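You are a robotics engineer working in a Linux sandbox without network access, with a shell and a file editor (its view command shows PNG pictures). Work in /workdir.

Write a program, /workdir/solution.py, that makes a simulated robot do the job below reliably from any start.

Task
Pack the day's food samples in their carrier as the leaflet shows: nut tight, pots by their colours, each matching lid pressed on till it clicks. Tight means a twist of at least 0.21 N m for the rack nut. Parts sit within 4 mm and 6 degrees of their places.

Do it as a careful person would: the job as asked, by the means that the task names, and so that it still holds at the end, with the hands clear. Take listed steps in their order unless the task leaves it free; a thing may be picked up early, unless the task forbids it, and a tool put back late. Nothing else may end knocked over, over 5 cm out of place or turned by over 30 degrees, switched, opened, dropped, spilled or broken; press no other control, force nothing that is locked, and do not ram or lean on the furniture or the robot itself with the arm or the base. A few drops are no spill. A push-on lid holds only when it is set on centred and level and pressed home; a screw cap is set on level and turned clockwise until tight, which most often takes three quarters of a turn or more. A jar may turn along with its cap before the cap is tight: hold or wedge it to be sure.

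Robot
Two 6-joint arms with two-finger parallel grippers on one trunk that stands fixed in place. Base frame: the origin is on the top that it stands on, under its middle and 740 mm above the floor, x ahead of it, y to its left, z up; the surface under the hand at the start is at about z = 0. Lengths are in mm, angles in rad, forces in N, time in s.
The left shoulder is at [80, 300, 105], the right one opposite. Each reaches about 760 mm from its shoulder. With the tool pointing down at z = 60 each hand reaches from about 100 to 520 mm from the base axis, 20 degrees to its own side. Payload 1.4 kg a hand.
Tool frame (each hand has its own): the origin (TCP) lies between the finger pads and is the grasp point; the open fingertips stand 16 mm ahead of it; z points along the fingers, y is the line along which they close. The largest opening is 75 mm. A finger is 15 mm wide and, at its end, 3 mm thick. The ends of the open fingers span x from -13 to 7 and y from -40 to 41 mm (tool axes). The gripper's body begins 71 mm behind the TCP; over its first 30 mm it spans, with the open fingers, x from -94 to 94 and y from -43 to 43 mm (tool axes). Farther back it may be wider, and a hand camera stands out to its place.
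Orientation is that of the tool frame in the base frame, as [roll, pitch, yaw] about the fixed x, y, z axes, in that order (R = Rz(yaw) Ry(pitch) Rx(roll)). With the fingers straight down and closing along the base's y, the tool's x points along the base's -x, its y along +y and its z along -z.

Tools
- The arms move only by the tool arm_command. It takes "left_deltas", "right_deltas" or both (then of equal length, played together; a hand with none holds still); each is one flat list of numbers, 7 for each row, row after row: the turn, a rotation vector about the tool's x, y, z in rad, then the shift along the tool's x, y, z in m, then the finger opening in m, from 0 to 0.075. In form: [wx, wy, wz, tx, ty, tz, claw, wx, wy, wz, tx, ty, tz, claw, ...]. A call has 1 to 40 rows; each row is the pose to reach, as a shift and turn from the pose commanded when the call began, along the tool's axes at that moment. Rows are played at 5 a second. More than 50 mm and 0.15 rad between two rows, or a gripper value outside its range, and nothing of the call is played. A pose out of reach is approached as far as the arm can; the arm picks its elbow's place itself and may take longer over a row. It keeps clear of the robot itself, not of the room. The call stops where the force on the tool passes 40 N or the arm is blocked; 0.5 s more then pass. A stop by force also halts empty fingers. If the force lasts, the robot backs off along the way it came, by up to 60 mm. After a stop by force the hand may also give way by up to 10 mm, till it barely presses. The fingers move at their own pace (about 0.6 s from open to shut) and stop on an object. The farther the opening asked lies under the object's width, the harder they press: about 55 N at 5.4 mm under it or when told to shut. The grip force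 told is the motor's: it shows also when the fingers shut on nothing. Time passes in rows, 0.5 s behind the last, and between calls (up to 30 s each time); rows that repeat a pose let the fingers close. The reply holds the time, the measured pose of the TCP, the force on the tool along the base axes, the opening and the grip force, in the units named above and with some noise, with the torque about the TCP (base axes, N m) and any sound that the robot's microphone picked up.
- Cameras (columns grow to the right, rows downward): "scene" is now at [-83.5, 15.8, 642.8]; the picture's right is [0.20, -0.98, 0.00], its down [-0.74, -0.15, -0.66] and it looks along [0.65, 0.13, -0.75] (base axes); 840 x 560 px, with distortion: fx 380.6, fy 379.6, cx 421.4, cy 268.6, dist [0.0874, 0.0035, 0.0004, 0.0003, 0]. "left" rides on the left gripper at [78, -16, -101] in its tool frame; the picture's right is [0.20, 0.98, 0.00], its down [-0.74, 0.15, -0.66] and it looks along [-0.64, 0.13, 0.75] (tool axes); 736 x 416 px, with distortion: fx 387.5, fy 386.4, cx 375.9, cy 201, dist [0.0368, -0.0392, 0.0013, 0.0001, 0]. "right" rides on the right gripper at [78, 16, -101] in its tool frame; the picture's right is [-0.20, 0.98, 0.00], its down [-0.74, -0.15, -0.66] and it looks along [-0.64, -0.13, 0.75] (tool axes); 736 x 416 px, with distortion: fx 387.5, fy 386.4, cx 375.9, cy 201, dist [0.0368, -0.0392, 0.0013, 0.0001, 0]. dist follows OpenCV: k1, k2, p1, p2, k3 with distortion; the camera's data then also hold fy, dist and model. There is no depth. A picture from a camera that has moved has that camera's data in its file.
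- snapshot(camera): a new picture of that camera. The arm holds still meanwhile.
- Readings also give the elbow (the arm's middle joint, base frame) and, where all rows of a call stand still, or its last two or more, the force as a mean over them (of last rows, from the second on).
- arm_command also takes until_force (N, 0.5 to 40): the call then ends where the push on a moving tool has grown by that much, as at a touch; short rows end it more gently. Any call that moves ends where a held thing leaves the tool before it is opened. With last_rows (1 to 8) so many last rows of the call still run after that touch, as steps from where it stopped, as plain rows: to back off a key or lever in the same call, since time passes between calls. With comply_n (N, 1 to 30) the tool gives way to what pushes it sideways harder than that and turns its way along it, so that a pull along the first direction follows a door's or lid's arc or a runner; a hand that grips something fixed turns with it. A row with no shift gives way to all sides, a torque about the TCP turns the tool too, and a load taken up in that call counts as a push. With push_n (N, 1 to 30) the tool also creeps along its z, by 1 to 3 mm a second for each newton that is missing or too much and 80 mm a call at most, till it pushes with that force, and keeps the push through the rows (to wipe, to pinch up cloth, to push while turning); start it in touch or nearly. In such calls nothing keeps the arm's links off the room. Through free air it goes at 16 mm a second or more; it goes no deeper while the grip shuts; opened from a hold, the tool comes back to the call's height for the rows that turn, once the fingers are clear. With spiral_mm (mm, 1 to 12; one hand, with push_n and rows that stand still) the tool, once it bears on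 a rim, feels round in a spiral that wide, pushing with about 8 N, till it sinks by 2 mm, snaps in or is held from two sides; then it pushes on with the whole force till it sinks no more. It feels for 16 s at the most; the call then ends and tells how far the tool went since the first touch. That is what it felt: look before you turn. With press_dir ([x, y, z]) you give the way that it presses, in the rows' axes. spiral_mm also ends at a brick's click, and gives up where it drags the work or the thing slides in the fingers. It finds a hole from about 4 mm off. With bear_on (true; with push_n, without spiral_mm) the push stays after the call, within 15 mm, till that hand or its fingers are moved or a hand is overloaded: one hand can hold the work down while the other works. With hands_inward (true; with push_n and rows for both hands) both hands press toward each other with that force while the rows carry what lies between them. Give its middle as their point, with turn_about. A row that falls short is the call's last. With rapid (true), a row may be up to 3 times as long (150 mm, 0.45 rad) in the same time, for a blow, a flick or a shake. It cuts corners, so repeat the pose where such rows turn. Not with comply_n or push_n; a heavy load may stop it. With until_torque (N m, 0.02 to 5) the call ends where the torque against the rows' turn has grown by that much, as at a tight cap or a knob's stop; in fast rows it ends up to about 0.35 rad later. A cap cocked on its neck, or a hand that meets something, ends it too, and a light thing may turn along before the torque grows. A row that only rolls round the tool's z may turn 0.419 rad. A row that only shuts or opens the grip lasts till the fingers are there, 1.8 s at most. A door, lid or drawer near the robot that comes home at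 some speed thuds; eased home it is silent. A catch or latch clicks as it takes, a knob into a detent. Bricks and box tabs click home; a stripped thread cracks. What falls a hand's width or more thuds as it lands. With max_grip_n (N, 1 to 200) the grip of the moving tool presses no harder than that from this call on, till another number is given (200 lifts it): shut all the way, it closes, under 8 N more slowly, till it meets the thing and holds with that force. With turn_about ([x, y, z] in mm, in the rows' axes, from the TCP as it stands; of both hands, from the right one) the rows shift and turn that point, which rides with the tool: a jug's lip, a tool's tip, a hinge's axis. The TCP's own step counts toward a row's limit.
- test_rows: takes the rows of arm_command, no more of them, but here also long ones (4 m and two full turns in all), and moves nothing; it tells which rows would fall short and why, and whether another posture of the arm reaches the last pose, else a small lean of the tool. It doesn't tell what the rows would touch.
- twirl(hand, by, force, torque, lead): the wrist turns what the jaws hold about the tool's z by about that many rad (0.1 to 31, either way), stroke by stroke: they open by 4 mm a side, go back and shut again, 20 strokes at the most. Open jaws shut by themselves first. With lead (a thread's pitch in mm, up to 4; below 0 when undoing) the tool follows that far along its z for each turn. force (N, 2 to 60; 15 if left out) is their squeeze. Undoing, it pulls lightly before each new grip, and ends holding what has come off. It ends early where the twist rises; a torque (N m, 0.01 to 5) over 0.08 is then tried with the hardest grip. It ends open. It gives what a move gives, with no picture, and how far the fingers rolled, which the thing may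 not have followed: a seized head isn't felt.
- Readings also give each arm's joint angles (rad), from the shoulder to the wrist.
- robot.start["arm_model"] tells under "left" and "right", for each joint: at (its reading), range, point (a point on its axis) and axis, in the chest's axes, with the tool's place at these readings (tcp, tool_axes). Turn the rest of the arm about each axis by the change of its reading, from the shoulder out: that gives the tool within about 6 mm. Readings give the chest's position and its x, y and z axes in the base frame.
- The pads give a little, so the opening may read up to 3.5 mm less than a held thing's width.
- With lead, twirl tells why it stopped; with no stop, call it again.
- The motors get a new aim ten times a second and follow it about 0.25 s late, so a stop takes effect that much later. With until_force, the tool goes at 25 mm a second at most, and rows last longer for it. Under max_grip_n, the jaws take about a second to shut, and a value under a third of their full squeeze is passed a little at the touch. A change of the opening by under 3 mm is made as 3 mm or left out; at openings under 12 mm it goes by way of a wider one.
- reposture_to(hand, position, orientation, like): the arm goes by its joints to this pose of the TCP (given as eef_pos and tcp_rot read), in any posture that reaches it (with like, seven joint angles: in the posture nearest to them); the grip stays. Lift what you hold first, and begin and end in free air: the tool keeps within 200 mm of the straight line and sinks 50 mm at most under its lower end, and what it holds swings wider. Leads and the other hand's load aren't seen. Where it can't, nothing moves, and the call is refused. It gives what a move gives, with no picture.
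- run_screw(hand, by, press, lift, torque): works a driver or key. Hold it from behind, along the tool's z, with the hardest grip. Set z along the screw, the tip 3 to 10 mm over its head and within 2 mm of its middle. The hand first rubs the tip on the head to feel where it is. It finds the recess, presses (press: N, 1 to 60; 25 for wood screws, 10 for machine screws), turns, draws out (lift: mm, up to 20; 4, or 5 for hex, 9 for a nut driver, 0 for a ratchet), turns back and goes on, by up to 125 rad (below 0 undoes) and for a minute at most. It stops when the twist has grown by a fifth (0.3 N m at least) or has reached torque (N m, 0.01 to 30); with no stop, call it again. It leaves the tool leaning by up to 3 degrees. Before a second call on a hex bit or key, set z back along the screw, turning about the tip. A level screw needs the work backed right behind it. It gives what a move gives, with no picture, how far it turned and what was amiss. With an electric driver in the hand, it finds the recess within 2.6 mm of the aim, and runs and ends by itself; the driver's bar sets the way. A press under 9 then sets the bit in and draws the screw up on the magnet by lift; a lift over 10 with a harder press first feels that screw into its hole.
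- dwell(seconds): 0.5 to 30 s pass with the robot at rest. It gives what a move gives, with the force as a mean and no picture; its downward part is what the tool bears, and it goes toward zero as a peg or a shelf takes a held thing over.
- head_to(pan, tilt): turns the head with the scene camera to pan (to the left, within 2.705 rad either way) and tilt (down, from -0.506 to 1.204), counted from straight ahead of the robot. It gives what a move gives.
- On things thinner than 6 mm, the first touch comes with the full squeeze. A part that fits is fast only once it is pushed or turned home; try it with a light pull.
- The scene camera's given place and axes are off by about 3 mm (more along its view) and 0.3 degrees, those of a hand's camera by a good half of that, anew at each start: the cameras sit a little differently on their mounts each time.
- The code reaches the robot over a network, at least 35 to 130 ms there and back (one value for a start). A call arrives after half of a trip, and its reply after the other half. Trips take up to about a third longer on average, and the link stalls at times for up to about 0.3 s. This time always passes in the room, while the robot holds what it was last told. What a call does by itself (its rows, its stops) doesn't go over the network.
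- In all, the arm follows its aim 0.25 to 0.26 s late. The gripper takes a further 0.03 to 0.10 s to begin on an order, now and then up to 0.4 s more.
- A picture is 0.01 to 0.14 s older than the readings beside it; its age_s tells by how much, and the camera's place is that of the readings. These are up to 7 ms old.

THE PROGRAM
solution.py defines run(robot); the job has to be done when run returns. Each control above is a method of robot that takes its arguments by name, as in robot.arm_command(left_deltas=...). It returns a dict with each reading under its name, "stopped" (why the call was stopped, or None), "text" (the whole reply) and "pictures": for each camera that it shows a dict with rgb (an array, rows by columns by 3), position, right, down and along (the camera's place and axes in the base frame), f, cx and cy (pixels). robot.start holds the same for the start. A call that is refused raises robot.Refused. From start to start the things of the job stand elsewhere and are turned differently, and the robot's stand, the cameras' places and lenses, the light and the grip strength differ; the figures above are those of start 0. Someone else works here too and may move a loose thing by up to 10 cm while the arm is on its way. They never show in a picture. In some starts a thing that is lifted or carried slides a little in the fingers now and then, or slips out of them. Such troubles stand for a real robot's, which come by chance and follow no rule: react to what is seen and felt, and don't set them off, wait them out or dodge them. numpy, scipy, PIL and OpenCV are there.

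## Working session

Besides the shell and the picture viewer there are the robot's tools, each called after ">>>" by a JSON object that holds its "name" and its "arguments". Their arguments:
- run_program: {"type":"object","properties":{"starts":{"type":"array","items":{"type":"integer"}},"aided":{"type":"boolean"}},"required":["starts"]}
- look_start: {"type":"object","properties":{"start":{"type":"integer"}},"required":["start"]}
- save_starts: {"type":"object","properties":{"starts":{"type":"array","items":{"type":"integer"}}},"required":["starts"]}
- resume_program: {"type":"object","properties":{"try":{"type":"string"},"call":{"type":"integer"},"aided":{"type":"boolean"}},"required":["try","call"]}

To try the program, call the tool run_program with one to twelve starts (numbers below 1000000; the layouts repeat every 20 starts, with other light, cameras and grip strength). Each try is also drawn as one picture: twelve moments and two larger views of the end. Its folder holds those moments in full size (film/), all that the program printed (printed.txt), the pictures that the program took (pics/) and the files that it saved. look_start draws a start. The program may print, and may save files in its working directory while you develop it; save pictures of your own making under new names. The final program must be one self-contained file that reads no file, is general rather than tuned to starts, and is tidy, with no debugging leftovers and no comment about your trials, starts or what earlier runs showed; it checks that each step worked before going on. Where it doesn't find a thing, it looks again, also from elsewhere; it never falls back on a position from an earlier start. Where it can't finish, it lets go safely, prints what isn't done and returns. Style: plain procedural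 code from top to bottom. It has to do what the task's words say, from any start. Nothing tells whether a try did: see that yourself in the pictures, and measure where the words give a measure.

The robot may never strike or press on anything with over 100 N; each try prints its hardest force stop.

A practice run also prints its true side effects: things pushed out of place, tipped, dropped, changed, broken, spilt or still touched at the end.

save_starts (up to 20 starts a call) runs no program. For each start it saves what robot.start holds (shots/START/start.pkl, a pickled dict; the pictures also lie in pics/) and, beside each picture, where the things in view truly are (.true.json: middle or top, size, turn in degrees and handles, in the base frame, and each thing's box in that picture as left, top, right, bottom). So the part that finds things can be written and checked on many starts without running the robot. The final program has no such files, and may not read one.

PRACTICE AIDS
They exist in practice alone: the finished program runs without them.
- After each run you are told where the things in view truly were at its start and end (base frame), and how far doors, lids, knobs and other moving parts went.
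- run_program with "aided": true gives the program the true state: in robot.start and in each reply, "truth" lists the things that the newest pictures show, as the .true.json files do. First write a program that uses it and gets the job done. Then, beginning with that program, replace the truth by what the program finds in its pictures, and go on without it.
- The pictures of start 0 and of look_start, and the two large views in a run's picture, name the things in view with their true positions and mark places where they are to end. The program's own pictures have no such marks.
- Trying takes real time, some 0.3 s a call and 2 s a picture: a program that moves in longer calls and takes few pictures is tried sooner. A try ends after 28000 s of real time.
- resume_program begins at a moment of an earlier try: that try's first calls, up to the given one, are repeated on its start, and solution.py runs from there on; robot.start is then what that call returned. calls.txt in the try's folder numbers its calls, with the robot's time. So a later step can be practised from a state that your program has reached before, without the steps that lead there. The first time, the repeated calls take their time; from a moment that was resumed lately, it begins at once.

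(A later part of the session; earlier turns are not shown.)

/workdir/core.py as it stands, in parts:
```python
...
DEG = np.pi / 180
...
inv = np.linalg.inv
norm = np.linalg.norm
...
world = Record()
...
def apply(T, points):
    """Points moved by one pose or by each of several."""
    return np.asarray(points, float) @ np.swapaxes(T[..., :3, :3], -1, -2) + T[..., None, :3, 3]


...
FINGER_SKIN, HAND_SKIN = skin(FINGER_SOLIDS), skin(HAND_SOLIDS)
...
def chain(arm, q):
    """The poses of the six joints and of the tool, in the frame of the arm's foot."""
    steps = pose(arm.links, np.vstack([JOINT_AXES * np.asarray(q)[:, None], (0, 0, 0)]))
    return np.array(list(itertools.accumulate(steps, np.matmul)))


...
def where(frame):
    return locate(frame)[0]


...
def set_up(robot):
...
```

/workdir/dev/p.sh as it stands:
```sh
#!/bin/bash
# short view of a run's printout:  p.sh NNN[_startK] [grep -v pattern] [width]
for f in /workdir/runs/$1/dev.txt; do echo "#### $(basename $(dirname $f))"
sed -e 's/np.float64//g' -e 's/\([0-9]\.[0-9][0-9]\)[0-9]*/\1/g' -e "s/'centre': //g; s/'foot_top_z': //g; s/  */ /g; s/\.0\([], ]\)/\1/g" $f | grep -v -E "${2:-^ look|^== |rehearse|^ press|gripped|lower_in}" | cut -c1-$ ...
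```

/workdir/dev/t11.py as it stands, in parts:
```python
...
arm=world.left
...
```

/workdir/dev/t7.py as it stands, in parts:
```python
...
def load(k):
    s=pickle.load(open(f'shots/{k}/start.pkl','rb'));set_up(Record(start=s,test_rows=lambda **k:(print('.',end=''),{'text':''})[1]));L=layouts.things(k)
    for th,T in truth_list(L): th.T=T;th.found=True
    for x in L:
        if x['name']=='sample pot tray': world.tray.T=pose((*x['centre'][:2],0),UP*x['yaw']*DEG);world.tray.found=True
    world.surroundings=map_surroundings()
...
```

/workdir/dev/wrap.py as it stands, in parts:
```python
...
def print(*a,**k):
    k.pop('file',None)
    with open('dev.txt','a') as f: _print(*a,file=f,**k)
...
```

>>> {"name": "run_program", "arguments": {"starts": [0], "aided": true}}

```text
start 0: the program ran to its end; ended at 66 s after 524 calls; force stops 0; side effects: none; picture: runs/025_start0/film.png
truly, at the start (base frame, mm): sample carrier middle [282.0, 60.0, 53.0], turned -82.0 degrees; cold pack middle [253.0, 309.0, 15.0], turned -92.0 degrees; cold pack middle [325.0, 306.0, 15.0], turned -92.0 degrees; pot rack middle [441.0, 311.0, 33.0], turned 85.0 degrees; lentil sample pot middle [381.0, -260.0, 37.0], turned -92.0 degrees; omelette sample pot middle [254.0, -176.0, 37.0], turned -92.0 degrees; salad sample pot middle [384.0, -180.0, 37.0], turned -92.0 degrees; custard sample pot middle [251.0, -256.0, 37.0], turned -92.0 degrees; rack nut middle [237.0, -108.0, 11.0], turned -100.0 degrees; red pot lid middle [320.0, -138.0, 10.0], turned -92.0 degrees; blue pot lid middle [455.0, -133.0, 10.0], turned -92.0 degrees; green pot lid middle [451.0, -263.0, 10.0], turned -92.0 degrees; yellow pot lid middle [317.0, -223.0, 10.0],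 turned -92.0 degrees; cold pack tray middle [365.0, 305.0, 6.0], turned -92.0 degrees; sample pot tray middle [358.0, -189.0, 5.0], turned -92.0 degrees; red napkin middle [323.0, -445.0, 25.0], its own corners [[270.0, -353.0, 6.0], [270.0, -498.0, 7.0], [350.0, -537.0, 49.0], [384.0, -357.0, 6.0]], 35% lying open
truly, at the end (base frame, mm): sample carrier middle [282.0, 60.0, 53.0], turned -82.0 degrees; cold pack middle [253.0, 309.0, 15.0], turned -92.0 degrees; cold pack middle [325.0, 306.0, 15.0], turned -92.0 degrees; pot rack middle [441.0, 311.0, 33.0], turned 85.0 degrees; lentil sample pot middle [381.0, -260.0, 37.0], turned -92.0 degrees; omelette sample pot middle [254.0, -176.0, 37.0], turned -92.0 degrees; salad sample pot middle [384.0, -180.0, 37.0], turned -92.0 degrees; custard sample pot middle [251.0, -256.0, 37.0], turned -92.0 degrees; rack nut middle [237.0, -108.0, 11.0], turned -100.0 degrees; red pot lid middle [320.0, -138.0, 10.0], turned -92.0 degrees; blue pot lid middle [455.0, -133.0, 10.0], turned -92.0 degrees; green pot lid middle [451.0, -263.0, 10.0], turned -92.0 degrees; yellow pot lid middle [317.0, -223.0, 10.0], turned -92.0 degrees; red napkin middle [323.0, -445.0, 25.0], its own corners [[270.0, -353.0, 6.0], [270.0, -498.0, 7.0], [350.0, -537.0, 49.0], [384.0, -357.0, 6.0]], 35% lying open; cane basket middle [295.0, -428.0, 20.0], turned -90.0 degrees; teal t-shirt middle [457.0, 559.0, 48.0], its own corners (two of the hem, then the upper outer ends) [[466.0, 465.0, 8.0], [439.0, 569.0, 6.0], [586.0, 478.0, 16.0], [398.0, 490.0, 5.0]], the middle of its top edge [490.0, 669.0, 9.0], 12% lying open
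```

```bash
cd /workdir; cat runs/025_start0/dev.txt | head; cat > /tmp/q2.py <<'E'
import sys,glob,pickle,collections,re
sys.path.insert(0,'/workdir')
from core import *
import matplotlib; 
E
python3 -c "import matplotlib" ; cat > /tmp/q2.py <<'E'
import sys,glob,pickle,collections,re
sys.path.insert(0,'/workdir')
from core import *
out=pickle.load(open('runs/025_start0/guard.pkl','rb'))
print(len(out));print(collections.Counter(re.sub(r'[0-9.]+','N',t.split('(')[1].split(';')[0]) if b else '' for _,_,_,b,t in out))
print(out[0][3:],out[1][3:],out[2][3:])
X=[];
for name,op,S,bad,t in out:
    for i,(q,r,z,h,lean,d) in enumerate(S):
        if 2*i+2 in bad: continue
        X.append((name=='left',op,r,z,h,lean,d,2*i+3 in bad,*q))
X=np.array(X,float);print(X.shape,X[:,7].mean());np.save('/tmp/guard.npy',X)
E
python3 /tmp/q2.py
```

```text
refused row 20 goes too far
refused row 20 goes too far
refused row 20 goes too far
refused row 20 goes too far
refused row 20 goes too far
refused row 18 goes too far
514
Counter({"row N: the arm would meet the robot's body": 494, '': 12, 'row N: joint N at its end ': 8})
([5, 11, 12, 13, 14], "left hand would fall short: row 5, 11, 12, 13, 14 (row 5: the arm would meet the robot's body; short by 14.0 mm and 0.0 rad; another posture of the arm reaches the last pose)") ([9, 13], "right hand would fall short: row 9, 13 (row 9: the arm would meet the robot's body; short by 19.0 mm and 0.0 rad; another posture of the arm reaches the last pose)") ([5, 11, 12, 17, 21], "left hand would fall short: row 5, 11, 12, 17, 21 (row 5: the arm would meet the robot's body; short by 15.0 mm and 0.0 rad; no clear posture reaches the last pose from here; it does with the tool turned by [-0.489, 0.017, -0.209] rad about the base axes)")
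(4316, 14) 0.34151992585727525Traceback (most recent call last):
  File "<string>", line 1, in <module>
    import matplotlib
ModuleNotFoundError: No module named 'matplotlib'
```

```bash
cd /workdir; cat > /tmp/q3.py <<'E'
import sys,glob,pickle,collections,re
sys.path.insert(0,'/workdir')
from core import *
from scipy.optimize import minimize
np.set_printoptions(precision=2,suppress=True,linewidth=200)
s=pickle.load(open('shots/0/start.pkl','rb'));set_up(Record(start=s))
X=np.load('/tmp/guard.npy');arm=world.right;y=X[:,7]>0
print(arm.links,arm.foot[:3,3],arm.limits)
L=np.array([chain(arm,q) for q in X[:,8:]])
# table of refusal rate
for z0,z1 in ((5,30),(30,60),(60,100),(100,170)):
    print('z',z0,z1,' h: -110..110')
    for r0 in range(80,190,15):
        row=''
        for h0 in range(-110,110,20):
            m=(X[:,3]>=z0)&(X[:,3]<z1)&(X[:,2]>=r0)&(X[:,2]<r0+15)&(X[:,4]>=h0)&(X[:,4]<h0+20)&(np.abs(X[:,5]-5)<18)
            row+='  . ' if m.sum()==0 else '%3d '%(100*y[m].mean())
        print('  r',r0,row)
pickle.dump(L,open('/tmp/L.pkl','wb'))
P=HAND_SKIN;W=apply(L[:,6],P);rad=np.hypot(W[...,0],W[...,1]);zz=W[...,2]
def dist(R,Z):
    a,b=rad-R,zz-Z
    return (np.hypot(np.maximum(a,0),np.maximum(b,0))+np.minimum(np.maximum(a,b),0)).min(1)
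d=np.minimum(dist(74,125),dist(56,165))
for t in range(-30,20,5): print(t,'acc %.3f'%np.mean((d<t)==y),'missed',np.sum((d>=t)&y),'false',np.sum((d<t)&~y))
E
python3 /tmp/q3.py
```

```text
[[  0.     0.     0.  ]
 [ 20.     0.   105.  ]
 [  0.     0.   264.08]
 [  0.     0.   252.26]
 [  0.     0.    73.98]
 [  0.     0.     0.  ]
 [ 44.01  -0.03 166.33]] [  59.9 -299.8    0. ] [[-2.58  3.02]
 [-1.54  2.06]
 [-0.2   2.81]
 [-1.3   1.78]
 [-1.54  1.54]
 [-2.06  2.06]]
z 5 30  h: -110..110
  r 80 100 100 100  93 100 100 100  84 100 100   . 
  r 95 100 100 100  76 100 100 100  58 100 100 100 
  r 110 100 100  58  30  85 100 100  27  57 100  83 
  r 125   0  14  16  50  76  92 100  12  15  26  50 
  r 140   0   0   0   5  55  87  46   0   0   0  25 
  r 155   0   0   0   0  30  58  41   0   0   0   0 
  r 170   0   0   0   0  16  40  22   0   0   0   0 
  r 185   0   0   0   0   0   0   0   0   0   0   0 
z 30 60  h: -110..110
  r 80 100 100 100  84 100 100  90 100 100 100 100 
  r 95 100 100  95  75  80 100  70  68  94 100 100 
  r 110   . 100  57  26  31 100  30  31  61  86 100 
  r 125   0  20  16   0  66  72  46   6  14  66   0 
  r 140   0   0   0  24  26  90  42   0   0   0   0 
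  r 155   0   0   0   0   0  54  33   0   0   0   0 
  r 170   0   0   0   0   6  11  11   0   0   0   0 
  r 185   0   0   0   0   0  25   0   0   0   0   0 
z 60 100  h: -110..110
  r 80   . 100 100 100  90 100  80  81 100 100 100 
  r 95 100 100  84  62  37  57  44  37  90 100 100 
  r 110 100 100  14  15   0  90  33  28  41  87   . 
  r 125   0   0   0  20  60  50  40   0   0   0   0 
  r 140   0   0   0   0   0  28  42   0   0   0   0 
  r 155   0   0   0   0  25  20   0   0   0   0   0 
  r 170   0   0   0   0  10   7  11   0   0   0   0 
  r 185   .   0   0   0   .  50   0   0   0   0   0 
z 100 170  h: -110..110
  r 80   .   . 100  50   0  50   0  66 100 100   . 
  r 95   .  50  75   0  14  50   0   0 100  66   . 
  r 110   .   0   0   0   0   0   0   0   0   0   0 
  r 125   0   0   0   0   0   0   0   0   0   0   0 
  r 140   0   0   0   0   0  12   0   0   0   0   0 
  r 155   0   0   0   0   0   0   0   0   0   0   0 
  r 170   0   0   0   0   0   0   0   0   0   0   0 
  r 185   0   0   0   0   .   0   0   0   0   0   0 
-30 acc 0.781 missed 854 false 91
-25 acc 0.810 missed 678 false 141
-20 acc 0.836 missed 512 false 194
-15 acc 0.851 missed 357 false 285
-10 acc 0.864 missed 201 false 384
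-5 acc 0.851 missed 108 false 534
0 acc 0.816 missed 51 false 744
5 acc 0.780 missed 25 false 926
10 acc 0.732 missed 18 false 1140
15 acc 0.690 missed 13 false 1325
```

```bash
cd /workdir; cat > /tmp/q4.py <<'E'
import sys,glob,pickle,collections,re
sys.path.insert(0,'/workdir')
from core import *
from scipy.optimize import minimize,least_squares
np.set_printoptions(precision=1,suppress=True,linewidth=200)
X=np.load('/tmp/guard.npy');y=X[:,7]>0;L=pickle.load(open('/tmp/L.pkl','rb'))
side=np.where(X[:,0]>0,-1,1)
T=inv(L[:,0])@L[:,6]  # tool in the swing frame
Tw=L[:,6]
def pts(c,mirror=True):
    c=np.tile(c,(len(T),1)).astype(float)
    if mirror: c[:,1]*=side
    return np.einsum('nab,nb->na',T[:,:3,:3],c)+T[:,:3,3]
def cyl(p,R,Z,x=0):
    a,b=np.hypot(p[:,0]-x,p[:,1])-R,p[:,2]-Z
    return np.hypot(np.maximum(a,0),np.maximum(b,0))+np.minimum(np.maximum(a,b),0)
def seg(p,a,b):
    d=b-a;t=np.clip(np.sum((p-a)*d,-1)/np.sum(d*d,-1),0,1);return norm(p-a-t[...,None]*d,axis=-1)
def model(v,parts=False):
    cam=pts(v[0:3]);rc=v[3]
    ds=[cyl(cam,v[4],v[5],v[6])-rc]
    for s in(-1,1): ds.append(cyl(pts((v[7],s*v[8],v[9]),False),v[4],v[5],v[6])-v[10])
    for s in(-1,1): ds.append(cyl(pts((v[11],s*v[12],v[13]),False),v[4],v[5],v[6])-v[14])
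    ds.append(cyl(pts(v[15:18]),v[4],v[5],v[6])-v[18])
    ds=np.array(ds)
    return ds if parts else ds.min(0)
def loss(v,s): 
    d=model(v);return np.mean(np.log1p(np.exp(np.clip(np.where(y,d,-d)/s,-30,30)))**.8)
rng=np.random.default_rng(int(sys.argv[1]));best=None
for k in range(2):
    v=np.array([78,16,-101,25,50,120,0,-44,45,-80,25,0,25,0,10,-44,0,-150,35.])+rng.normal(size=19)*12
    for s in(8,4,2): v=minimize(loss,v,args=(s,),method='L-BFGS-B',options=dict(maxiter=120)).x
    d=model(v);print('%.3f'%np.mean((d<0)==y),v,np.bincount(model(v,True).argmin(0)[y],minlength=6),flush=True)
E
nproc; for s in 1 2 3 4; do OMP_NUM_THREADS=1 python3 /tmp/q4.py $s & done; wait
```

```text
2
0.956 [  72.7   16.4  -94.6  135.1  -76.8   94.6   30.7   -9.3   40.7  -52.1  137.6   -3.3   22.    -7.7   -1.5  -48.5    5.9 -152.7   46.8] [590 418 466   0   0   0]
0.959 [  72.8   16.6  -94.   112.3  -54.1  100.5   30.1   -9.3   43.3  -60.   113.1    3.2   44.7  -12.    93.3  -36.8    0.5 -153.5   25.6] [590 369 431  49  35   0]
0.960 [  73.    16.6  -94.   112.6  -54.3  100.3   29.9   -9.3   43.3  -60.   113.6    3.2   44.5  -12.9   94.1  -45.7    6.9 -157.3   35.9] [590 367 430  51  36   0]
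0.962 [  76.8   17.7  -91.8  103.7  -43.6  100.9   24.3   -7.5   46.3  -58.2  104.9    4.    45.6  -10.6   87.    27.2  -41.7 -183.4   96.1] [584 360 424  53  37  16]
0.960 [  73.    16.6  -93.9  112.9  -54.5  100.1   29.7   -9.2   43.4  -59.9  113.8    3.3   44.7  -12.8   94.3  -42.9    8.  -183.9   47.3] [590 367 430  51  36   0]
0.956 [  72.9   16.4  -94.6  135.6  -77.2   94.4   30.5  -41.3   52.2  -72.3   42.6   -9.2   40.8  -52.   138.1  -36.2    8.  -156.2   15.2] [590   0   0 418 466   0]
0.956 [  72.7   16.4  -94.7  134.7  -76.4   94.7   30.7  -15.8   29.8  -99.3   14.1   -9.3   40.8  -52.1  137.1  -41.5    3.4 -152.    45.4] [590   0   0 418 466   0]
0.956 [  72.7   16.4  -94.7  135.1  -76.8   94.6   30.7  -44.    34.3  -70.7   -0.4   -9.2   40.8  -52.1  137.6  -41.8   12.1 -138.5   23.3] [590   0   0 418 466   0]
```

```bash
cd /workdir; cat > /tmp/q5.py <<'E'
exec(open('/tmp/q4.py').read().split('def model')[0])
def model(v,parts=False):
    # shoulder: upright segment below (v0,0,v1)
    f=lambda p:np.sqrt((p[:,0]-v[0])**2+p[:,1]**2+np.maximum(p[:,2]-v[1],0)**2)
    ds=[f(pts(v[2:5]))-v[5]]
    for s in(-1,1): ds.append(f(pts((v[6],s*v[7],v[8]),False))-v[5])
    for s in(-1,1): ds.append(f(pts((v[9],s*v[10],v[11]),False))-v[12])
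    ds.append(seg(pts(v[13:16]),np.array([20,0,105.]),apply(inv(L[:,0]),np.zeros((1,3)))[:,0]*0+np.einsum('nab,nb->na',inv(L[:,0]),L[:,2,:,3])[:,:3])-v[16])
    ds=np.array(ds)
    return ds if parts else ds.min(0)
def loss(v,s): 
    d=model(v);return np.mean(np.log1p(np.exp(np.clip(np.where(y,d,-d)/s,-30,30)))**.8)
rng=np.random.default_rng(int(sys.argv[1]))
for k in range(2):
    v=np.array([25,100,73,16,-94,58,-9,43,-60,3,44,-12,40,73,16,-100,55.])+rng.normal(size=17)*4
    for s in(4,2): v=minimize(loss,v,args=(s,),method='L-BFGS-B',options=dict(maxiter=80)).x
    d=model(v);print('%.3f'%np.mean((d<0)==y),v,np.bincount(model(v,True).argmin(0)[y],minlength=6),flush=True)
    print([(t,int(np.sum((d>=t)&y)),int(np.sum((d<t)&~y))) for t in(-8,-4,0,4,8,12,20)])
m=(d>6)&y;print(np.c_[X[m,:6],X[m,6]/DEG,d[m]][:30])
E
for s in 1 2; do OMP_NUM_THREADS=1 python3 /tmp/q5.py $s > /tmp/o$s & done; wait; cat /tmp/o1; head -4 /tmp/o2
```

```text
0.967 [  15.1  109.    65.4   12.5 -119.7   69.7   -8.2   47.   -57.1   13.5   52.3   -6.7   41.1   86.7   20.5 -133.4   62.1] [207 347 414  52  41 413]
[(-8, 367, 2), (-4, 218, 16), (0, 76, 68), (4, 33, 218), (8, 18, 414), (12, 13, 561), (20, 1, 918)]
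0.966 [  15.1  109.3   65.5   13.1 -118.    69.    -7.7   47.5  -57.3   13.8   52.4   -6.7   40.9   87.3   20.3 -138.5   63.2] [208 346 414  52  41 413]
[(-8, 367, 2), (-4, 219, 15), (0, 75, 70), (4, 34, 213), (8, 18, 411), (12, 12, 566), (20, 1, 920)]
[[  0.   36.8  93.5  67.8 -34.3  -3.6 -38.5   7. ]
 [  0.   46.6 141.   14.7 -83.3  31.   39.4   8.8]
 [  1.   54.6  98.9  68.   34.1 -13.4  37.9  14.9]
 [  1.   43.3 121.3  15.8 -60.7  -7.3 -43.   10.3]
 [  1.   37.1 140.5   5.8  37.6  23.6 -21.6  19.2]
 [  1.   44.  128.9  19.4 -42.9 -16.5 -49.7   6.6]
 [  0.   60.1 118.7  11.  -62.4 -21.6 -40.3  13.9]
 [  0.   65.3 111.7   6.2 -51.2 -21.7 -32.7  13.1]
 [  1.   41.6 119.   28.4 -55.5 -16.2 -51.5  11.8]
 [  0.   40.2 173.6   5.7 -26.5  26.5  31.1  19. ]
 [  0.   40.2 188.   23.4 -16.8  34.4  31.1   6.3]
 [  1.   45.3  84.  133.3 -39.7   9.4 -25.5   6.6]
 [  1.   63.9 158.8  23.1  32.1  34.1 -34.8  17.4]
 [  0.   59.4 122.7  22.2 -59.5  -9.6 -40.7  14.3]
 [  1.   42.2 172.5  20.5  27.8  31.3 -39.8  18.4]
 [  0.   68.1 120.8  39.3  48.6   8.8  50.    6.1]
 [  0.   43.3 104.8  41.8 -40.9 -13.3 -38.4  13.6]
 [  0.   36.8 128.9  40.   60.2  -3.8  49.4  15.2]
 [  1.   55.  148.3   5.5  34.   34.7  -9.7  15.3]
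 [  0.   45.8 143.4  14.8 -30.7  34.   16.2   6.4]
 [  0.   53.5  87.   51.5 -28.3 -23.8 -26.5  10.8]
 [  1.   43.6 109.   30.3  46.7  -8.7  39.2  11.9]
 [  0.   68.  140.7   6.7  97.6  -8.7  23.7   9. ]
 [  0.   50.  154.4  16.  -35.6  32.8  12.5  22.2]]
0.966 [  15.3  109.5   65.1   13.  -118.    68.9   -7.8   47.5  -57.4   13.3   52.2   -7.1   41.2   87.3   20.3 -139.    63.4] [207 346 414  52  41 414]
[(-8, 365, 2), (-4, 217, 15), (0, 75, 71), (4, 34, 215), (8, 18, 411), (12, 12, 566), (20, 1, 920)]
0.966 [  15.8  109.7   65.1   13.  -117.9   68.6   -7.9   47.4  -57.6   12.5   51.6   -7.3   41.6   87.2   20.3 -138.5   63.3] [206 346 414  52  41 415]
[(-8, 366, 2), (-4, 219, 15), (0, 75, 72), (4, 34, 214), (8, 18, 411), (12, 13, 567), (20, 1, 923)]
```

```bash
cd /workdir; cat > /tmp/q6.py <<'E'
exec(open('/tmp/q4.py').read().split('def model')[0])
def model(v,parts=False):
    f=lambda p:np.sqrt((p[:,0]-20)**2+p[:,1]**2+np.maximum(p[:,2]-105,0)**2)
    ds=[f(pts(v[1:4])),f(pts(v[7:10]))]
    for s in(-1,1): ds.append(f(pts((v[4],s*v[5],v[6]),False)))
    if len(v)>10:
        for s in(-1,1): ds.append(f(pts((v[10],s*v[11],v[12]),False)))
    ds=np.array(ds)-v[0]
    return ds if parts else ds.min(0)
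def loss(v,s): 
    d=model(v);return np.mean(np.log1p(np.exp(np.clip(np.where(y,d,-d)/s,-30,30)))**.8)
rng=np.random.default_rng(int(sys.argv[1]))
for k in range(2):
    v=np.array([60,73,16,-94,-9,43,-60,80,16,-115]+[-20,20,-20]*k)+rng.normal(size=10+3*k)*3
    for s in(4,2): v=minimize(loss,v,args=(s,),method='L-BFGS-B',options=dict(maxiter=80)).x
    d=model(v);print('%.3f'%np.mean((d<0)==y),v,np.bincount(model(v,True).argmin(0)[y],minlength=6),flush=True)
    print([(t,int(np.sum((d>=t)&y)),int(np.sum((d<t)&~y))) for t in(-12,-8,-4,0,4,8,12,20)])
E
for s in 1 2; do OMP_NUM_THREADS=1 python3 /tmp/q6.py $s > /tmp/o$s & done; wait; cat /tmp/o1 /tmp/o2
```

```text
0.957 [  60.9   74.7   19.8  -77.4   -1.6   49.2  -45.    81.9   12.8 -106.4] [457 170 396 451   0   0]
[(-12, 545, 1), (-8, 377, 6), (-4, 208, 27), (0, 103, 82), (4, 62, 227), (8, 34, 386), (12, 25, 553), (20, 10, 873)]
0.961 [  60.    75.5   20.   -76.6   -3.    51.   -55.8   82.4   12.1 -106.1   -6.4   37.3  -11.5] [451 173 336 407  61  46]
[(-12, 550, 1), (-8, 377, 4), (-4, 205, 26), (0, 92, 76), (4, 48, 221), (8, 25, 387), (12, 16, 547), (20, 7, 886)]
0.957 [  60.9   74.7   19.8  -77.5   -1.6   49.2  -45.    81.8   12.8 -106.4] [458 169 396 451   0   0]
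[(-12, 545, 1), (-8, 377, 5), (-4, 208, 27), (0, 102, 82), (4, 62, 225), (8, 34, 386), (12, 25, 553), (20, 10, 873)]
0.962 [  60.    75.5   20.   -76.5   -3.2   51.1  -56.3   82.4   12.  -106.2   -5.9   37.6  -12.9] [451 173 334 404  63  49]
[(-12, 549, 1), (-8, 378, 4), (-4, 207, 26), (0, 90, 76), (4, 49, 219), (8, 25, 389), (12, 16, 545), (20, 7, 883)]
```

```bash
cd /workdir; dev/p.sh 024_start6 '^zzz' 190 | sed -n '/PLAN cold/,/PLAN rack/p' | head -120
```

```text
PLAN cold pack 1 left open 68 lean 0 shift 24 pick r220 h -76 put r408 h 42 cost 2.5 tip 6 top 146 
 look 34 left: rack 0.99/0.5 1.4,0.2 | cp1 0.98/0.6 0.5,0.1 | cp2 0.98/0.5 0.3,0.1
 look 36 left: rack 0.98/0.4 0.2,0 | cp1 0.97/0.6 0.2,0 | cp2 1.00/0.4 0.1,0.1
 rehearse at 22: track [0.8 0.8 0.1] miss [1. 0.9 0.2] rot [-0.1 -0.2 0.2] trim [-4. -5. -2. 3. 1. -1.]
 look 38 left: rack 0.94/0.3 0.2,0 | cp1 0.95/0.7 0.1,0.1 | cp2 0.89/0.4 0.1,0.0
 rehearse at 0: track [-0.9 -0.7 0.4] miss [-0.9 -0.7 0.5] rot [-0. 0.2 -0. ] trim [-2. -6. 0. -3. -1. 0.]
 gripped 49.3
== checkpoint 39 gripped t=146 cpu 32
 look 42 left: carrier 0.97/0.3 0.8,0.3 | cp1 0.88/0.5 2.1,2.2 | blid 0.98/1 0.7,0.1
 look 44 left: carrier 0.98/0.3 1.1,0.2 | cp1 0.90/0.5 0.1,0.1 | blid 0.97/0.9 0.3,0.1
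 rehearse at 52: track [ 2.5 2.2 -1.3] miss [ 3.3 2.6 -0.8] rot [-0.1 -1. -0.2] trim [-2. -9. 4. 5. 10. -3.]
 look 46 left: carrier 0.99/0.3 0.9,0.1 | cp1 0.85/0.5 0,0.1 | blid 0.96/0.8 0.1,0.0
 rehearse at 45: track [-1. -0.5 -1.5] miss [-0.4 -0.8 -1.7] rot [0.3 0.1 0.1] trim [-1. -9. -2. 7. 12. 2.]
 lower_in left 33.3 off [-6.7 3.9 33.3]
JIGGLE cold pack 1 2
== checkpoint 49 jiggle t=172 cpu 34
 lower_in left 0.8 off [-0.2 0.8 0.8]
 look 56 left: carrier 0.92/0.4 0.7,0.1 | cp1 1.00/0.6 2.5,0.6 | blid 0.96/0.4 0.3,0.0
 placed [ 1.1 -0.3 -0.1] tilt 0.1 SITS cold pack 1: true [290, -15] z[10, 32] yaw -10 tilt 0
== checkpoint 64 plan t=184 cpu 37
PLAN cold pack 2 left open 68 lean 0 shift 24 pick r151 h -69 put r360 h 32 cost 1.1 tip 0 top 140 
 look 67 left: rack 1.00/0.3 1.2,0.2 | cp2 0.98/0.6 0.1,0.0
 look 69 left: cp2 1.00/0.6 0.6,0.1
 rehearse at 22: track [-1.8 -0.7 -0.1] miss [-1.9 -0.2 -0.1] rot [-0.4 0.5 -0. ] trim [-7. -5. -3. 2. -1. -5.]
 look 71 left: cp2 0.92/0.7 0.4,0.1
 rehearse at 0: track [ 0.1 -1.5 -0.4] miss [-0.2 -1.4 -0.5] rot [ 0. -0.1 0.2] trim [ 3. -6. -4. 6. 0. 6.]
 gripped 49.3
== checkpoint 72 gripped t=207 cpu 38
 look 74 left: carrier 0.89/0.3 0.6,0.1 | rack 1.00/0.5 0.8,0.1 | cp1 0.97/0.3 0.1,0.1 | cp2 0.83/0.5 0.5,0.2 | blid 1.00/0.5 0.2,0.1
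 look 76 left: carrier 0.88/0.3 0.9,0.1 | rack 0.98/0.4 0.2,0 | cp1 0.97/0.4 0.1,0.1 | cp2 0.83/0.5 0.1,0.1 | blid 0.88/0.3 0.1,0.0
 rehearse at 52: track [0.9 2.5 0.9] miss [1.1 3.2 1.3] rot [-0. -0.6 0. ] trim [-2. -4. -2. 8. 4. 2.]
 look 78 left: carrier 0.88/0.3 0.3,0 | rack 1.00/0.4 0.1,0 | cp1 0.95/0.4 0,0.1 | cp2 0.88/0.5 0.1,0.1
 rehearse at 45: track [-0.5 0.6 -0.2] miss [-0.6 0.9 -0.2] rot [ 0.1 -0.1 0.1] trim [-3. -1. -7. 12. 6. 2.]
 lower_in left 25.8 off [-5.1 2. 25.8]
JIGGLE cold pack 2 2
== checkpoint 83 jiggle t=234 cpu 40
 lower_in left 11.1 off [-3.8 0.1 11.1]
JIGGLE cold pack 2 2
== checkpoint 87 jiggle t=243 cpu 40
 lower_in left 10.2 off [ 0.5 -1.5 10.2]
JIGGLE cold pack 2 4
== checkpoint 89 jiggle t=248 cpu 40
 lower_in left 9.8 off [ 1.1 -1.8 9.8]
STUCK cold pack 2
 cold pack 2: true [305, 62] z[10, 68] yaw -10 tilt 14 est [304.6 61.5 19.4] yaw 169.9
== checkpoint 91 stuck t=254 cpu 40
 look 93 left: carrier 0.85/0.3 0.2,0 | rack 1.00/0.5 0.6,0.1 | cp1 0.97/0.4 0.1,0 | !!cp2 0.48/0.6 0,0 | blid 0.88/0.4 0.2,0.0
 look 95 left: carrier 0.85/0.3 0.7,0.1 | rack 0.98/0.4 0.5,0.1 | cp1 0.97/0.4 0,0 | !!cp2 0.42/0.6 0,0 | blid 0.94/0.3 0.1,0.0
 rehearse at 52: track [0.3 1.6 0.5] miss [0.5 1.9 0.8] rot [ 0. -0.2 0.1] trim [-3. -2. -4. 10. 9. -0.]
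 look 97 left: carrier 0.84/0.3 0.5,0.1 | rack 0.99/0.4 0.1,0 | cp1 0.97/0.4 0,0 | !!cp2 0.34/0.6 0,0.0
 rehearse at 45: track [ 1.1 1.1 -1.4] miss [ 0.9 0.7 -1.6] rot [ 0.3 0.4 -0. ] trim [ -6. -15. 9. 2. 9. -3.]
 look 99 left: carrier 0.79/0.3 0.3,0.1 | rack 1.00/0.4 0.1,0 | cp1 0.95/0.4 0.1,0 | !!cp2 0.46/0.6 0,0 | blid 1.00/0.3 0.2,0.0
 rehearse at 45: track [-1. -1.6 1.2] miss [-1.3 -1.8 1.4] rot [-0.2 -0.1 -0.1] trim [-3. -9. 4. 4. 8. 0.]
 look 101 left: carrier 0.78/0.3 0.6,0.1 | rack 1.00/0.4 0.1,0 | cp1 0.97/0.4 0.1,0 | !!cp2 0.37/0.6 0,0.0
 rehearse at 45: track [-2.2 -0.5 -2.2] miss [-2. 0. -2.1] rot [-0. 0.2 -0. ] trim [-3. -6. -6. 9. 6. -1.]
 look 103 left: carrier 0.81/0.3 0.3,0.1 | rack 1.00/0.4 0,0 | cp1 0.95/0.4 0.1,0 | !!cp2 0.47/0.6 0,0.0
 rehearse at 45: track [-0.2 -0.4 -0.1] miss [ 0.1 -0.5 0.1] rot [-0.2 -0.1 0.1] trim [-3. -4. -9. 11. 5. 0.]
 lower_in left 10 off [ 0.3 -0.9 10. ]
JIGGLE cold pack 2 2
== checkpoint 107 jiggle t=287 cpu 44
 lower_in left 9.8 off [ 1.4 -0.8 9.8]
JIGGLE cold pack 2 4
== checkpoint 109 jiggle t=293 cpu 44
 lower_in left 9.9 off [ 1.2 -1.8 9.9]
STUCK cold pack 2
 cold pack 2: true [305, 61] z[10, 67] yaw -10 tilt 14 est [305.6 60.5 19.4] yaw 169.9
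== checkpoint 111 stuck t=298 cpu 44
 look 113 left: carrier 0.88/0.3 0.4,0 | rack 0.99/0.5 0.7,0.1 | cp1 0.97/0.3 0,0 | !!cp2 0.35/0.6 0,0 | blid 0.86/0.4 0.1,0.0
 look 115 left: carrier 0.85/0.3 0.5,0.1 | rack 1.00/0.4 0.2,0 | cp1 0.94/0.3 0,0 | !!cp2 0.42/0.6 0,0 | blid 0.86/0.3 0.1,0.0
 rehearse at 52: track [1.2 0.5 2.9] miss [1.2 0.8 3.4] rot [-0.2 -0.5 0.1] trim [ 0. -1. -2. 10. 8. 1.]
 look 117 left: carrier 0.80/0.3 0.3,0 | rack 1.00/0.4 0.1,0 | cp1 0.92/0.4 0,0 | !!cp2 0.32/0.6 0,0.0
 rehearse at 45: track [-0.4 1. -1.4] miss [-0.3 1.3 -1.5] rot [ 0.1 0. -0.1] trim [-2. -1. -7. 14. 9. -3.]
 look 119 left: carrier 0.81/0.3 0.5,0.1 | rack 0.99/0.4 0.2,0 | cp1 0.97/0.4 0,0 | !!cp2 0.43/0.6 0,0.0
 rehearse at 45: track [-1.1 -0.4 0.4] miss [-0.7 -0.6 0.6] rot [-0.1 0.2 0.2] trim [-3. 0. -9. 12. 6. -0.]
 lower_in left 10.2 off [-0.5 -0.9 10.2]
JIGGLE cold pack 2 2
== checkpoint 123 jiggle t=324 cpu 47
 lower_in left 9.7 off [ 0.5 -1.7 9.7]
JIGGLE cold pack 2 4
== checkpoint 125 jiggle t=329 cpu 47
 lower_in left 9.4 off [ 1.3 -2.4 9.4]
STUCK cold pack 2
 cold pack 2: true [306, 61] z[10, 67] yaw -10 tilt 14 est [305.5 59.6 19. ] yaw 169.9
== checkpoint 127 stuck t=335 cpu 47
the cold pack 2 will not go home
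 look 130 left: rack 0.99/0.4 1.1,0.1 | cp2 0.69/0.6 4.3,13.0
 look 132 left: carrier 0.88/0.4 1.6,0.2 | rack 0.98/0.3 0.3,0 | cp2 0.85/0.6 2.9,1.1 | rlid 1.00/0.3 0.1,0.0
 rehearse at 52: track [-0.2 -2.3 0.6] miss [-1.4 -0.3 1.7] rot [ 0.6 1.6 -0.8] trim [ -1. -15. 0. 3. -5. -1.]
 look 134 left: carrier 0.86/0.3 0.5,0 | rack 0.89/0.3 0.4,0.1 | cp2 0.96/0.6 0.9,0.3 | rlid 1.00/0.3 0.1,0.0
 rehearse at 45: track [-0. 1.2 -1.9] miss [-0.4 1.7 -1.5] rot [0.5 0.1 0. ] trim [ -5. -17. -7. 11. -1. -1.]
 look 136 left: carrier 0.83/0.4 0.1,0 | rack 0.90/0.3 0.2,0 | cp2 0.94/0.6 0.2,0.1 | rlid 1.00/0.4 0.1,0.0
 rehearse at 45: track [-1.4 -1.5 2.1] miss [-1.4 -1.3 2.3] rot [ 0. 0.1 -0.2] trim [ 2. -13. -2. 1. -2. 4.]
 look 138 left: carrier 0.85/0.3 0.8,0.1 | rack 0.89/0.3 0.2,0 | cp2 0.98/0.6 0.1,0.1 | rlid 1.00/0.3 0.1,0.0
 rehearse at 45: track [-0.4 1.5 0.2] miss [-0.9 1.5 -0.1] rot [ 0.1 -0. -0.1] trim [ -3. -11. -3. -0. -1. -1.]
 look 140 left: carrier 0.84/0.3 0.2,0 | rack 0.97/0.3 0.3,0 | cp1 0.96/0.3 0.1,0 | cp2 0.98/0.6 0.2,0.1 | rlid 1.00/0.3 0.2,0.0
 rehearse at 45: track [-0.7 0.8 -0.5] miss [-0.7 0.7 -0.4] rot [0.2 0.1 0.3] trim [ -4. -10. -4. 0. 0. 1.]
 lower_in left 0.5 off [-0.9 -0.4 0.5]
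 look 148 left: carrier 0.83/0.4 1.8,0.3 | rack 0.94/0.3 0.9,0.1 | cp1 0.91/0.4 0.2,0 | cp2 1.00/0.6 7.1,1.4 | rlid 1.00/0.6 0.2,0.0
 placed [ 136.9 -186.8 -6.7] tilt 0.7 NOT SEATED cold pack 2: true [202, 271] z[4, 26] yaw -90 tilt 0
== checkpoint 162 plan t=379 cpu 56
PLAN cold pack 2 left open 68 lean 10 shift 34 pick r155 h -65 put r370 h 31 cost 3.6 tip 0 top 140 
 look 164 left: carrier 0.90/0.3 0.8,0.1 | rack 0.98/0.3 0.2,0 | cp1 0.92/0.4 0,0 | cp2 1.00/0.5 0.3,0.3
 look 166 left: cp2 0.95/0.6 0.5,0.2
 rehearse at 22: track [0.9 0.1 1.7] miss [ 1.1 -0.3 1.5] rot [ 0.1 -0.2 -0.1] trim [ -3. -13. 3. -4. 3. 2.]
 look 168 left: cp2 0.95/0.6 0.6,0.1
 rehearse at 0: track [ 1.4 -0.5 0.3] miss [ 1.3 -0.5 -0.3] rot [-0.3 -0.4 -0.2] trim [-2. -9. 2. 0. 1. -0.]
 gripped 49.3
== checkpoint 169 gripped t=397 cpu 56
 look 171 left: rack 1.00/0.3 0.6,0.1 | cp1 0.96/0.3 0.8,0.1 | cp2 0.83/0.5 0.6,0.1 | blid 0.91/0.5 0.2,0.1
 look 173 left: carrier 0.86/0.3 0.5,0 | rack 0.97/0.3 0.3,0 | cp2 0.85/0.5 0.1,0.1 | blid 0.84/0.4 0.1,0.0
 rehearse at 52: track [-0.5 0.4 -0.4] miss [-0.5 0.8 -0.6] rot [ 0. -0.2 0.1] trim [-2. -6. -5. 5. 3. 2.]
 look 175 left: carrier 0.84/0.3 0.1,0 | rack 0.97/0.3 0.1,0 | cp2 0.83/0.5 0.1,0.1 | blid 0.87/0.4 0.1,0.0
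 rehearse at 45: track [ 1. -0.3 -0.1] miss [ 0.9 -0.3 0. ] rot [-0. -0. -0.1] trim [ -1. -10. 0. 5. 3. 1.]
 lower_in left 0.3 off [-1. 0.3 0.3]
 look 183 left: carrier 0.89/0.4 0.7,0.1 | rack 0.99/0.3 0.3,0.1 | cp2 1.00/0.6 1.3,0.4 | blid 0.79/0.3 0.1,0.0
 placed [ 1. 0.3 -0.3] tilt 0.3 SITS cold pack 2: true [303, 63] z[10, 32] yaw -10 tilt 0
== checkpoint 183 plan t=425 cpu 59
PLAN rack left open 46 lean 5 shift 0 pick r325 h 35 put r364 h -20 cost 0.5 tip 0 top 145 
```

```bash
cd /workdir; for d in runs/02[1-4]*; do echo "$d: $(grep -E 'PLAN|JIGGLE|STUCK|lower_in' $d/dev.txt | awk '/^PLAN/{printf " |%s%s",substr($2,1,1),substr($3,1,1)} /^JIGGLE/{printf "j"} /^STUCK/{printf "S"} /lower_in/{if($3>2.5) printf "(%d)",$3}' | cut -c1-230)"; done; grep -h -E "placed.*cold pack" runs/02[1-4]*/dev.txt | cut -c1-60
```

```text
runs/021_start19: 
runs/021_start2:  |cp |cp |rl(35)j |nl(6)j |bp |rp |yp |gp |gp |rl |yl |gl |bl |bl |bl
runs/022_start11:  |cp(9)j |cp |rl(36)j |nl |yp |bp |gp |rp |yl |bl |gl |rl
runs/022_start13:  |cp(37)j(18)j(10)S(18)j(16)j(16)S(37)j(36)j(35)S |cp |cp |cp |rl |nr |yp |bp |bp |bp
runs/022_start19:  |cp |cp |cp |cp |cp |cp |cp |cp |cp |cp(11)j |rl |nr |gp |rp |yp |bp |gl |rl |yl(5)j |bl
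runs/022_start5:  |cp |cp |rl(54)j(40)j |nr |rp |gp |bp |yp |rl |gl |bl |yl
runs/023_start13: j(11)j
runs/024_start1:  |cp(6)j(2)j(2)S |cp |rl(35)j(35)j |nr(6)j |rp |gp |bp |yp |yp |rl |gl |bl |yl
runs/024_start3:  |cp |cp |rl |nr(5)j |bp |rp |yp |gp |bl |rl(5)j |yl |gl
runs/024_start33:  |cp(11)j |cp |rl |nr |nr |yp |yp |bp |gp |rp |yl |bl |gl |gl |gl(5)j(5)j(5)S(5)j(5)j(5)S(5)j(5)j(5)S |gl(6)j(6)j(6)S(6)j(6)j(6)S(5)j(5)j(4)S |gl(6)j(6)j(6)S(6)j(6)j(6)S(6)j(6)j(6)S |gl(5)j(5)j(4)S(5)j(4)j(5)S(5)j(5)j(5)S |gl(5)j(
runs/024_start39: 
runs/024_start4:  |cp |cp |rl |nr |yp |yp |bp |gp |rp |yl |bl |gl |rl
runs/024_start6:  |cp(33)j |cp(25)j(11)j(10)j(9)S(10)j(9)j(9)S(10)j(9)j(9)S |cp |rl(54)j(40)j |nr |gp |yp |rp |bp |gl |gl |yl |rl |bl
runs/024_start7:  |cp |cp |rl |nr |bp |rp |yp |gp |bl |rl |yl |gl
runs/024_start8:  |cp |cp |rl |nr |rp |gp |bp |yp |rl |gl |bl |yl
  placed [-0.3  0.4 -0.6] tilt 0.2 SITS cold pack 1: true [3
  placed [ 1.2 -0.7 -0.2] tilt 0.2 SITS cold pack 2: true [3
  placed [-1.8  0.3 -0.5] tilt 0.3 SITS cold pack 1: true [3
  placed [ 0.7  1.6 -0.5] tilt 0.3 SITS cold pack 2: true [2
  placed [246.5  47.4  -6.1] tilt 0.2 NOT SEATED cold pack 1
  placed [-1.9  0.2 -0.5] tilt 0.3 SITS cold pack 1: true [3
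  placed [1.5 1.8 0.1] tilt 0.1 SITS cold pack 2: true [221.
  placed [ 0.2  0.4 -1. ] tilt 0.4 SITS cold pack 2: true [2
  placed [ 0.  -0.5 -0.6] tilt 0.5 SITS cold pack 1: true [2
  placed [-0.9 -0.7 -0.2] tilt 0.2 SITS cold pack 2: true [2
  placed [ 1.5 -0.5 -0.3] tilt 0.2 SITS cold pack 2: true [2
  placed [-1.7 -1.1 -0.5] tilt 0.4 SITS cold pack 1: true [2
  placed [-1.3 -1.4 -0.7] tilt 0.4 SITS cold pack 2: true [2
  placed [ 2.1  0.4 -0.7] tilt 0.5 SITS cold pack 1: true [3
  placed [ 0.6 -0.2 -0.9] tilt 0.4 SITS cold pack 2: true [2
  placed [-0.8 -0.4 -0.6] tilt 0.3 SITS cold pack 1: true [2
  placed [-1.1  1.  -0.4] tilt 0.2 SITS cold pack 2: true [2
  placed [-0.   1.  -0.7] tilt 0.4 SITS cold pack 1: true [3
  placed [-0.6 -0.4 -0.9] tilt 0.3 SITS cold pack 2: true [2
  placed [-1.5 -0.4 -0.7] tilt 0.3 SITS cold pack 1: true [3
  placed [ 0.2  0.4 -0.6] tilt 0.3 SITS cold pack 2: true [2
  placed [ 1.1 -0.3 -0.1] tilt 0.1 SITS cold pack 1: true [2
  placed [ 136.9 -186.8   -6.7] tilt 0.7 NOT SEATED cold pac
  placed [ 1.   0.3 -0.3] tilt 0.3 SITS cold pack 2: true [3
  placed [ 1.1 -0.9 -0.4] tilt 0.1 SITS cold pack 2: true [3
  placed [ 1.2 -1.1 -0.5] tilt 0.4 SITS cold pack 1: true [3
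  placed [-0.6 -0.5 -0.9] tilt 0.4 SITS cold pack 1: true [3
  placed [-0.1 -0.1 -0.7] tilt 0.4 SITS cold pack 2: true [2
```

```bash
cd /workdir; cat > /tmp/q7.py <<'E'
import sys,glob,pickle,collections,re
import numpy as np
for d in sorted(glob.glob('runs/02[1-4]*')):
    try: L=pickle.load(open(d+'/log.pkl','rb'))
    except Exception as e: continue
    txt=open(d+'/dev.txt').read()
    plans=[(int(a),b) for a,b in re.findall(r'== checkpoint (\d+) plan.*\nPLAN (\w+ \w+)',txt)]
    last={};print(d)
    for n,name,k,r in L:
        ts=r.get('truth') or []
        if name!='snapshot': continue
        for t in ts:
            key=t['name']
            if key=='cold pack' or 'centre' not in t: continue
            c=np.array(t['centre'],float)
            if key in last:
                m,c0=last[key]
                if np.linalg.norm(c-c0)>10 and abs(c[2]-c0[2])<3 and (c[2]<40 or 'carrier' in key):
                    print('   ',key,'moved',np.linalg.norm(c-c0).round(),c0,c,'between',m,n,[p for p in plans if m-25<p[0]<=n][-5:])
            last[key]=(n,c)
E
python3 /tmp/q7.py 2>&1 | cut -c1-260; grep -l "has moved\|has gone" runs/02*/dev.txt; grep -h "has moved\|has gone\|slipped" runs/02*/dev.txt | sort | uniq -c
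```

```text
runs/021_start19
runs/021_start2
    salad sample pot moved 57.0 [ 376. -125.   37.] [398. -72.  37.] between 281 283 [(258, 'yellow pot'), (279, 'green pot')]
runs/022_start11
runs/022_start13
runs/022_start19
runs/022_start5
runs/024_start1
runs/024_start3
runs/024_start33
    green pot lid moved 99.0 [ 360. -350.   10.] [ 323. -258.   10.] between 737 739 [(713, 'green pot'), (733, 'red pot')]
    green pot lid moved 19.0 [ 323. -258.   10.] [ 334. -274.   10.] between 818 821 [(812, 'blue lid')]
    sample pot tray moved 19.0 [ 265. -280.    5.] [ 266. -261.    5.] between 818 838 [(812, 'blue lid'), (836, 'green lid')]
runs/024_start39
runs/024_start4
    lentil sample pot moved 11.0 [ 386. -304.   37.] [ 390. -294.   37.] between 113 116 [(105, 'nut right')]
    omelette sample pot moved 24.0 [ 252. -231.   37.] [ 264. -210.   37.] between 113 116 [(105, 'nut right')]
    salad sample pot moved 14.0 [ 382. -224.   37.] [ 394. -217.   37.] between 113 116 [(105, 'nut right')]
    custard sample pot moved 23.0 [ 256. -311.   37.] [ 261. -289.   37.] between 113 116 [(105, 'nut right')]
    red pot lid moved 21.0 [ 315. -188.   10.] [ 331. -174.   10.] between 113 116 [(105, 'nut right')]
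    blue pot lid moved 18.0 [ 449. -171.   10.] [ 467. -171.   10.] between 113 116 [(105, 'nut right')]
    yellow pot lid moved 17.0 [ 319. -273.   10.] [ 327. -258.   10.] between 113 116 [(105, 'nut right')]
    sample pot tray moved 18.0 [ 357. -236.    5.] [ 370. -223.    5.] between 113 116 [(105, 'nut right')]
runs/024_start6
    green pot lid moved 86.0 [ 410. -286.   10.] [ 352. -222.   10.] between 486 488 [(462, 'blue pot'), (482, 'green lid')]
runs/024_start7
runs/024_start8
runs/021_start2/dev.txt
runs/022_start13/dev.txt
runs/024_start33/dev.txt
runs/024_start4/dev.txt
runs/024_start6/dev.txt
      1 the blue pot has gone
      1 the green lid has gone
      2 the green lid has moved
      1 the green pot has moved
      1 the yellow pot has moved
      1 the yellow pot slipped out
```

```bash
cd /workdir; for k in 1 3 4 6 7 8; do echo "$k: $(grep -o '!![a-z0-9]*' runs/024_start$k/dev.txt | sort | uniq -c | tr '\n' ' ') looks $(grep -c '^  look [0-9]' runs/024_start$k/dev.txt)"; done; grep -h "gripped [0-9]" runs/02[1-4]*/dev.txt | sort | uniq -c | awk '{printf "%s:%s ",$3,$1}'; grep -h END runs/024*/dev.txt
```

```text
1:       1 !!bpot       2 !!glid  looks 117
3:       3 !!bpot       2 !!gpot  looks 114
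4:       2 !!glid       8 !!gpot       1 !!rlid       1 !!ylid  looks 130
6:      10 !!cp2       1 !!glid       1 !!gpot       1 !!nut  looks 149
7:       3 !!ylid  looks 116
8:       1 !!bpot       1 !!gpot  looks 116
20.6:1 20.7:2 21.1:3 21.2:2 21.3:3 21.4:1 26.0:1 26.1:1 26.2:4 26.3:1 26.4:3 26.8:1 28.7:1 43.6:1 43.7:1 43.8:4 43.9:3 44.0:8 44.1:12 44.2:15 44.3:1 44.4:1 49.3:4 49.4:8 49.5:17 49.6:16 49.7:11 49.8:9 49.9:10 50.0:5 50.1:2 50.2:2 51.7:1 52.3:1 END calls 551 t 1180.6 cpu 108
END calls 475 t 1132.7 cpu 108
END calls 1708 t 3012.8 cpu 284
END calls 1579 t 126.2 cpu 127
END calls 488 t 1262.7 cpu 115
END calls 591 t 1315.3 cpu 121
END calls 447 t 1066.0 cpu 115
END calls 463 t 1086.2 cpu 101
```

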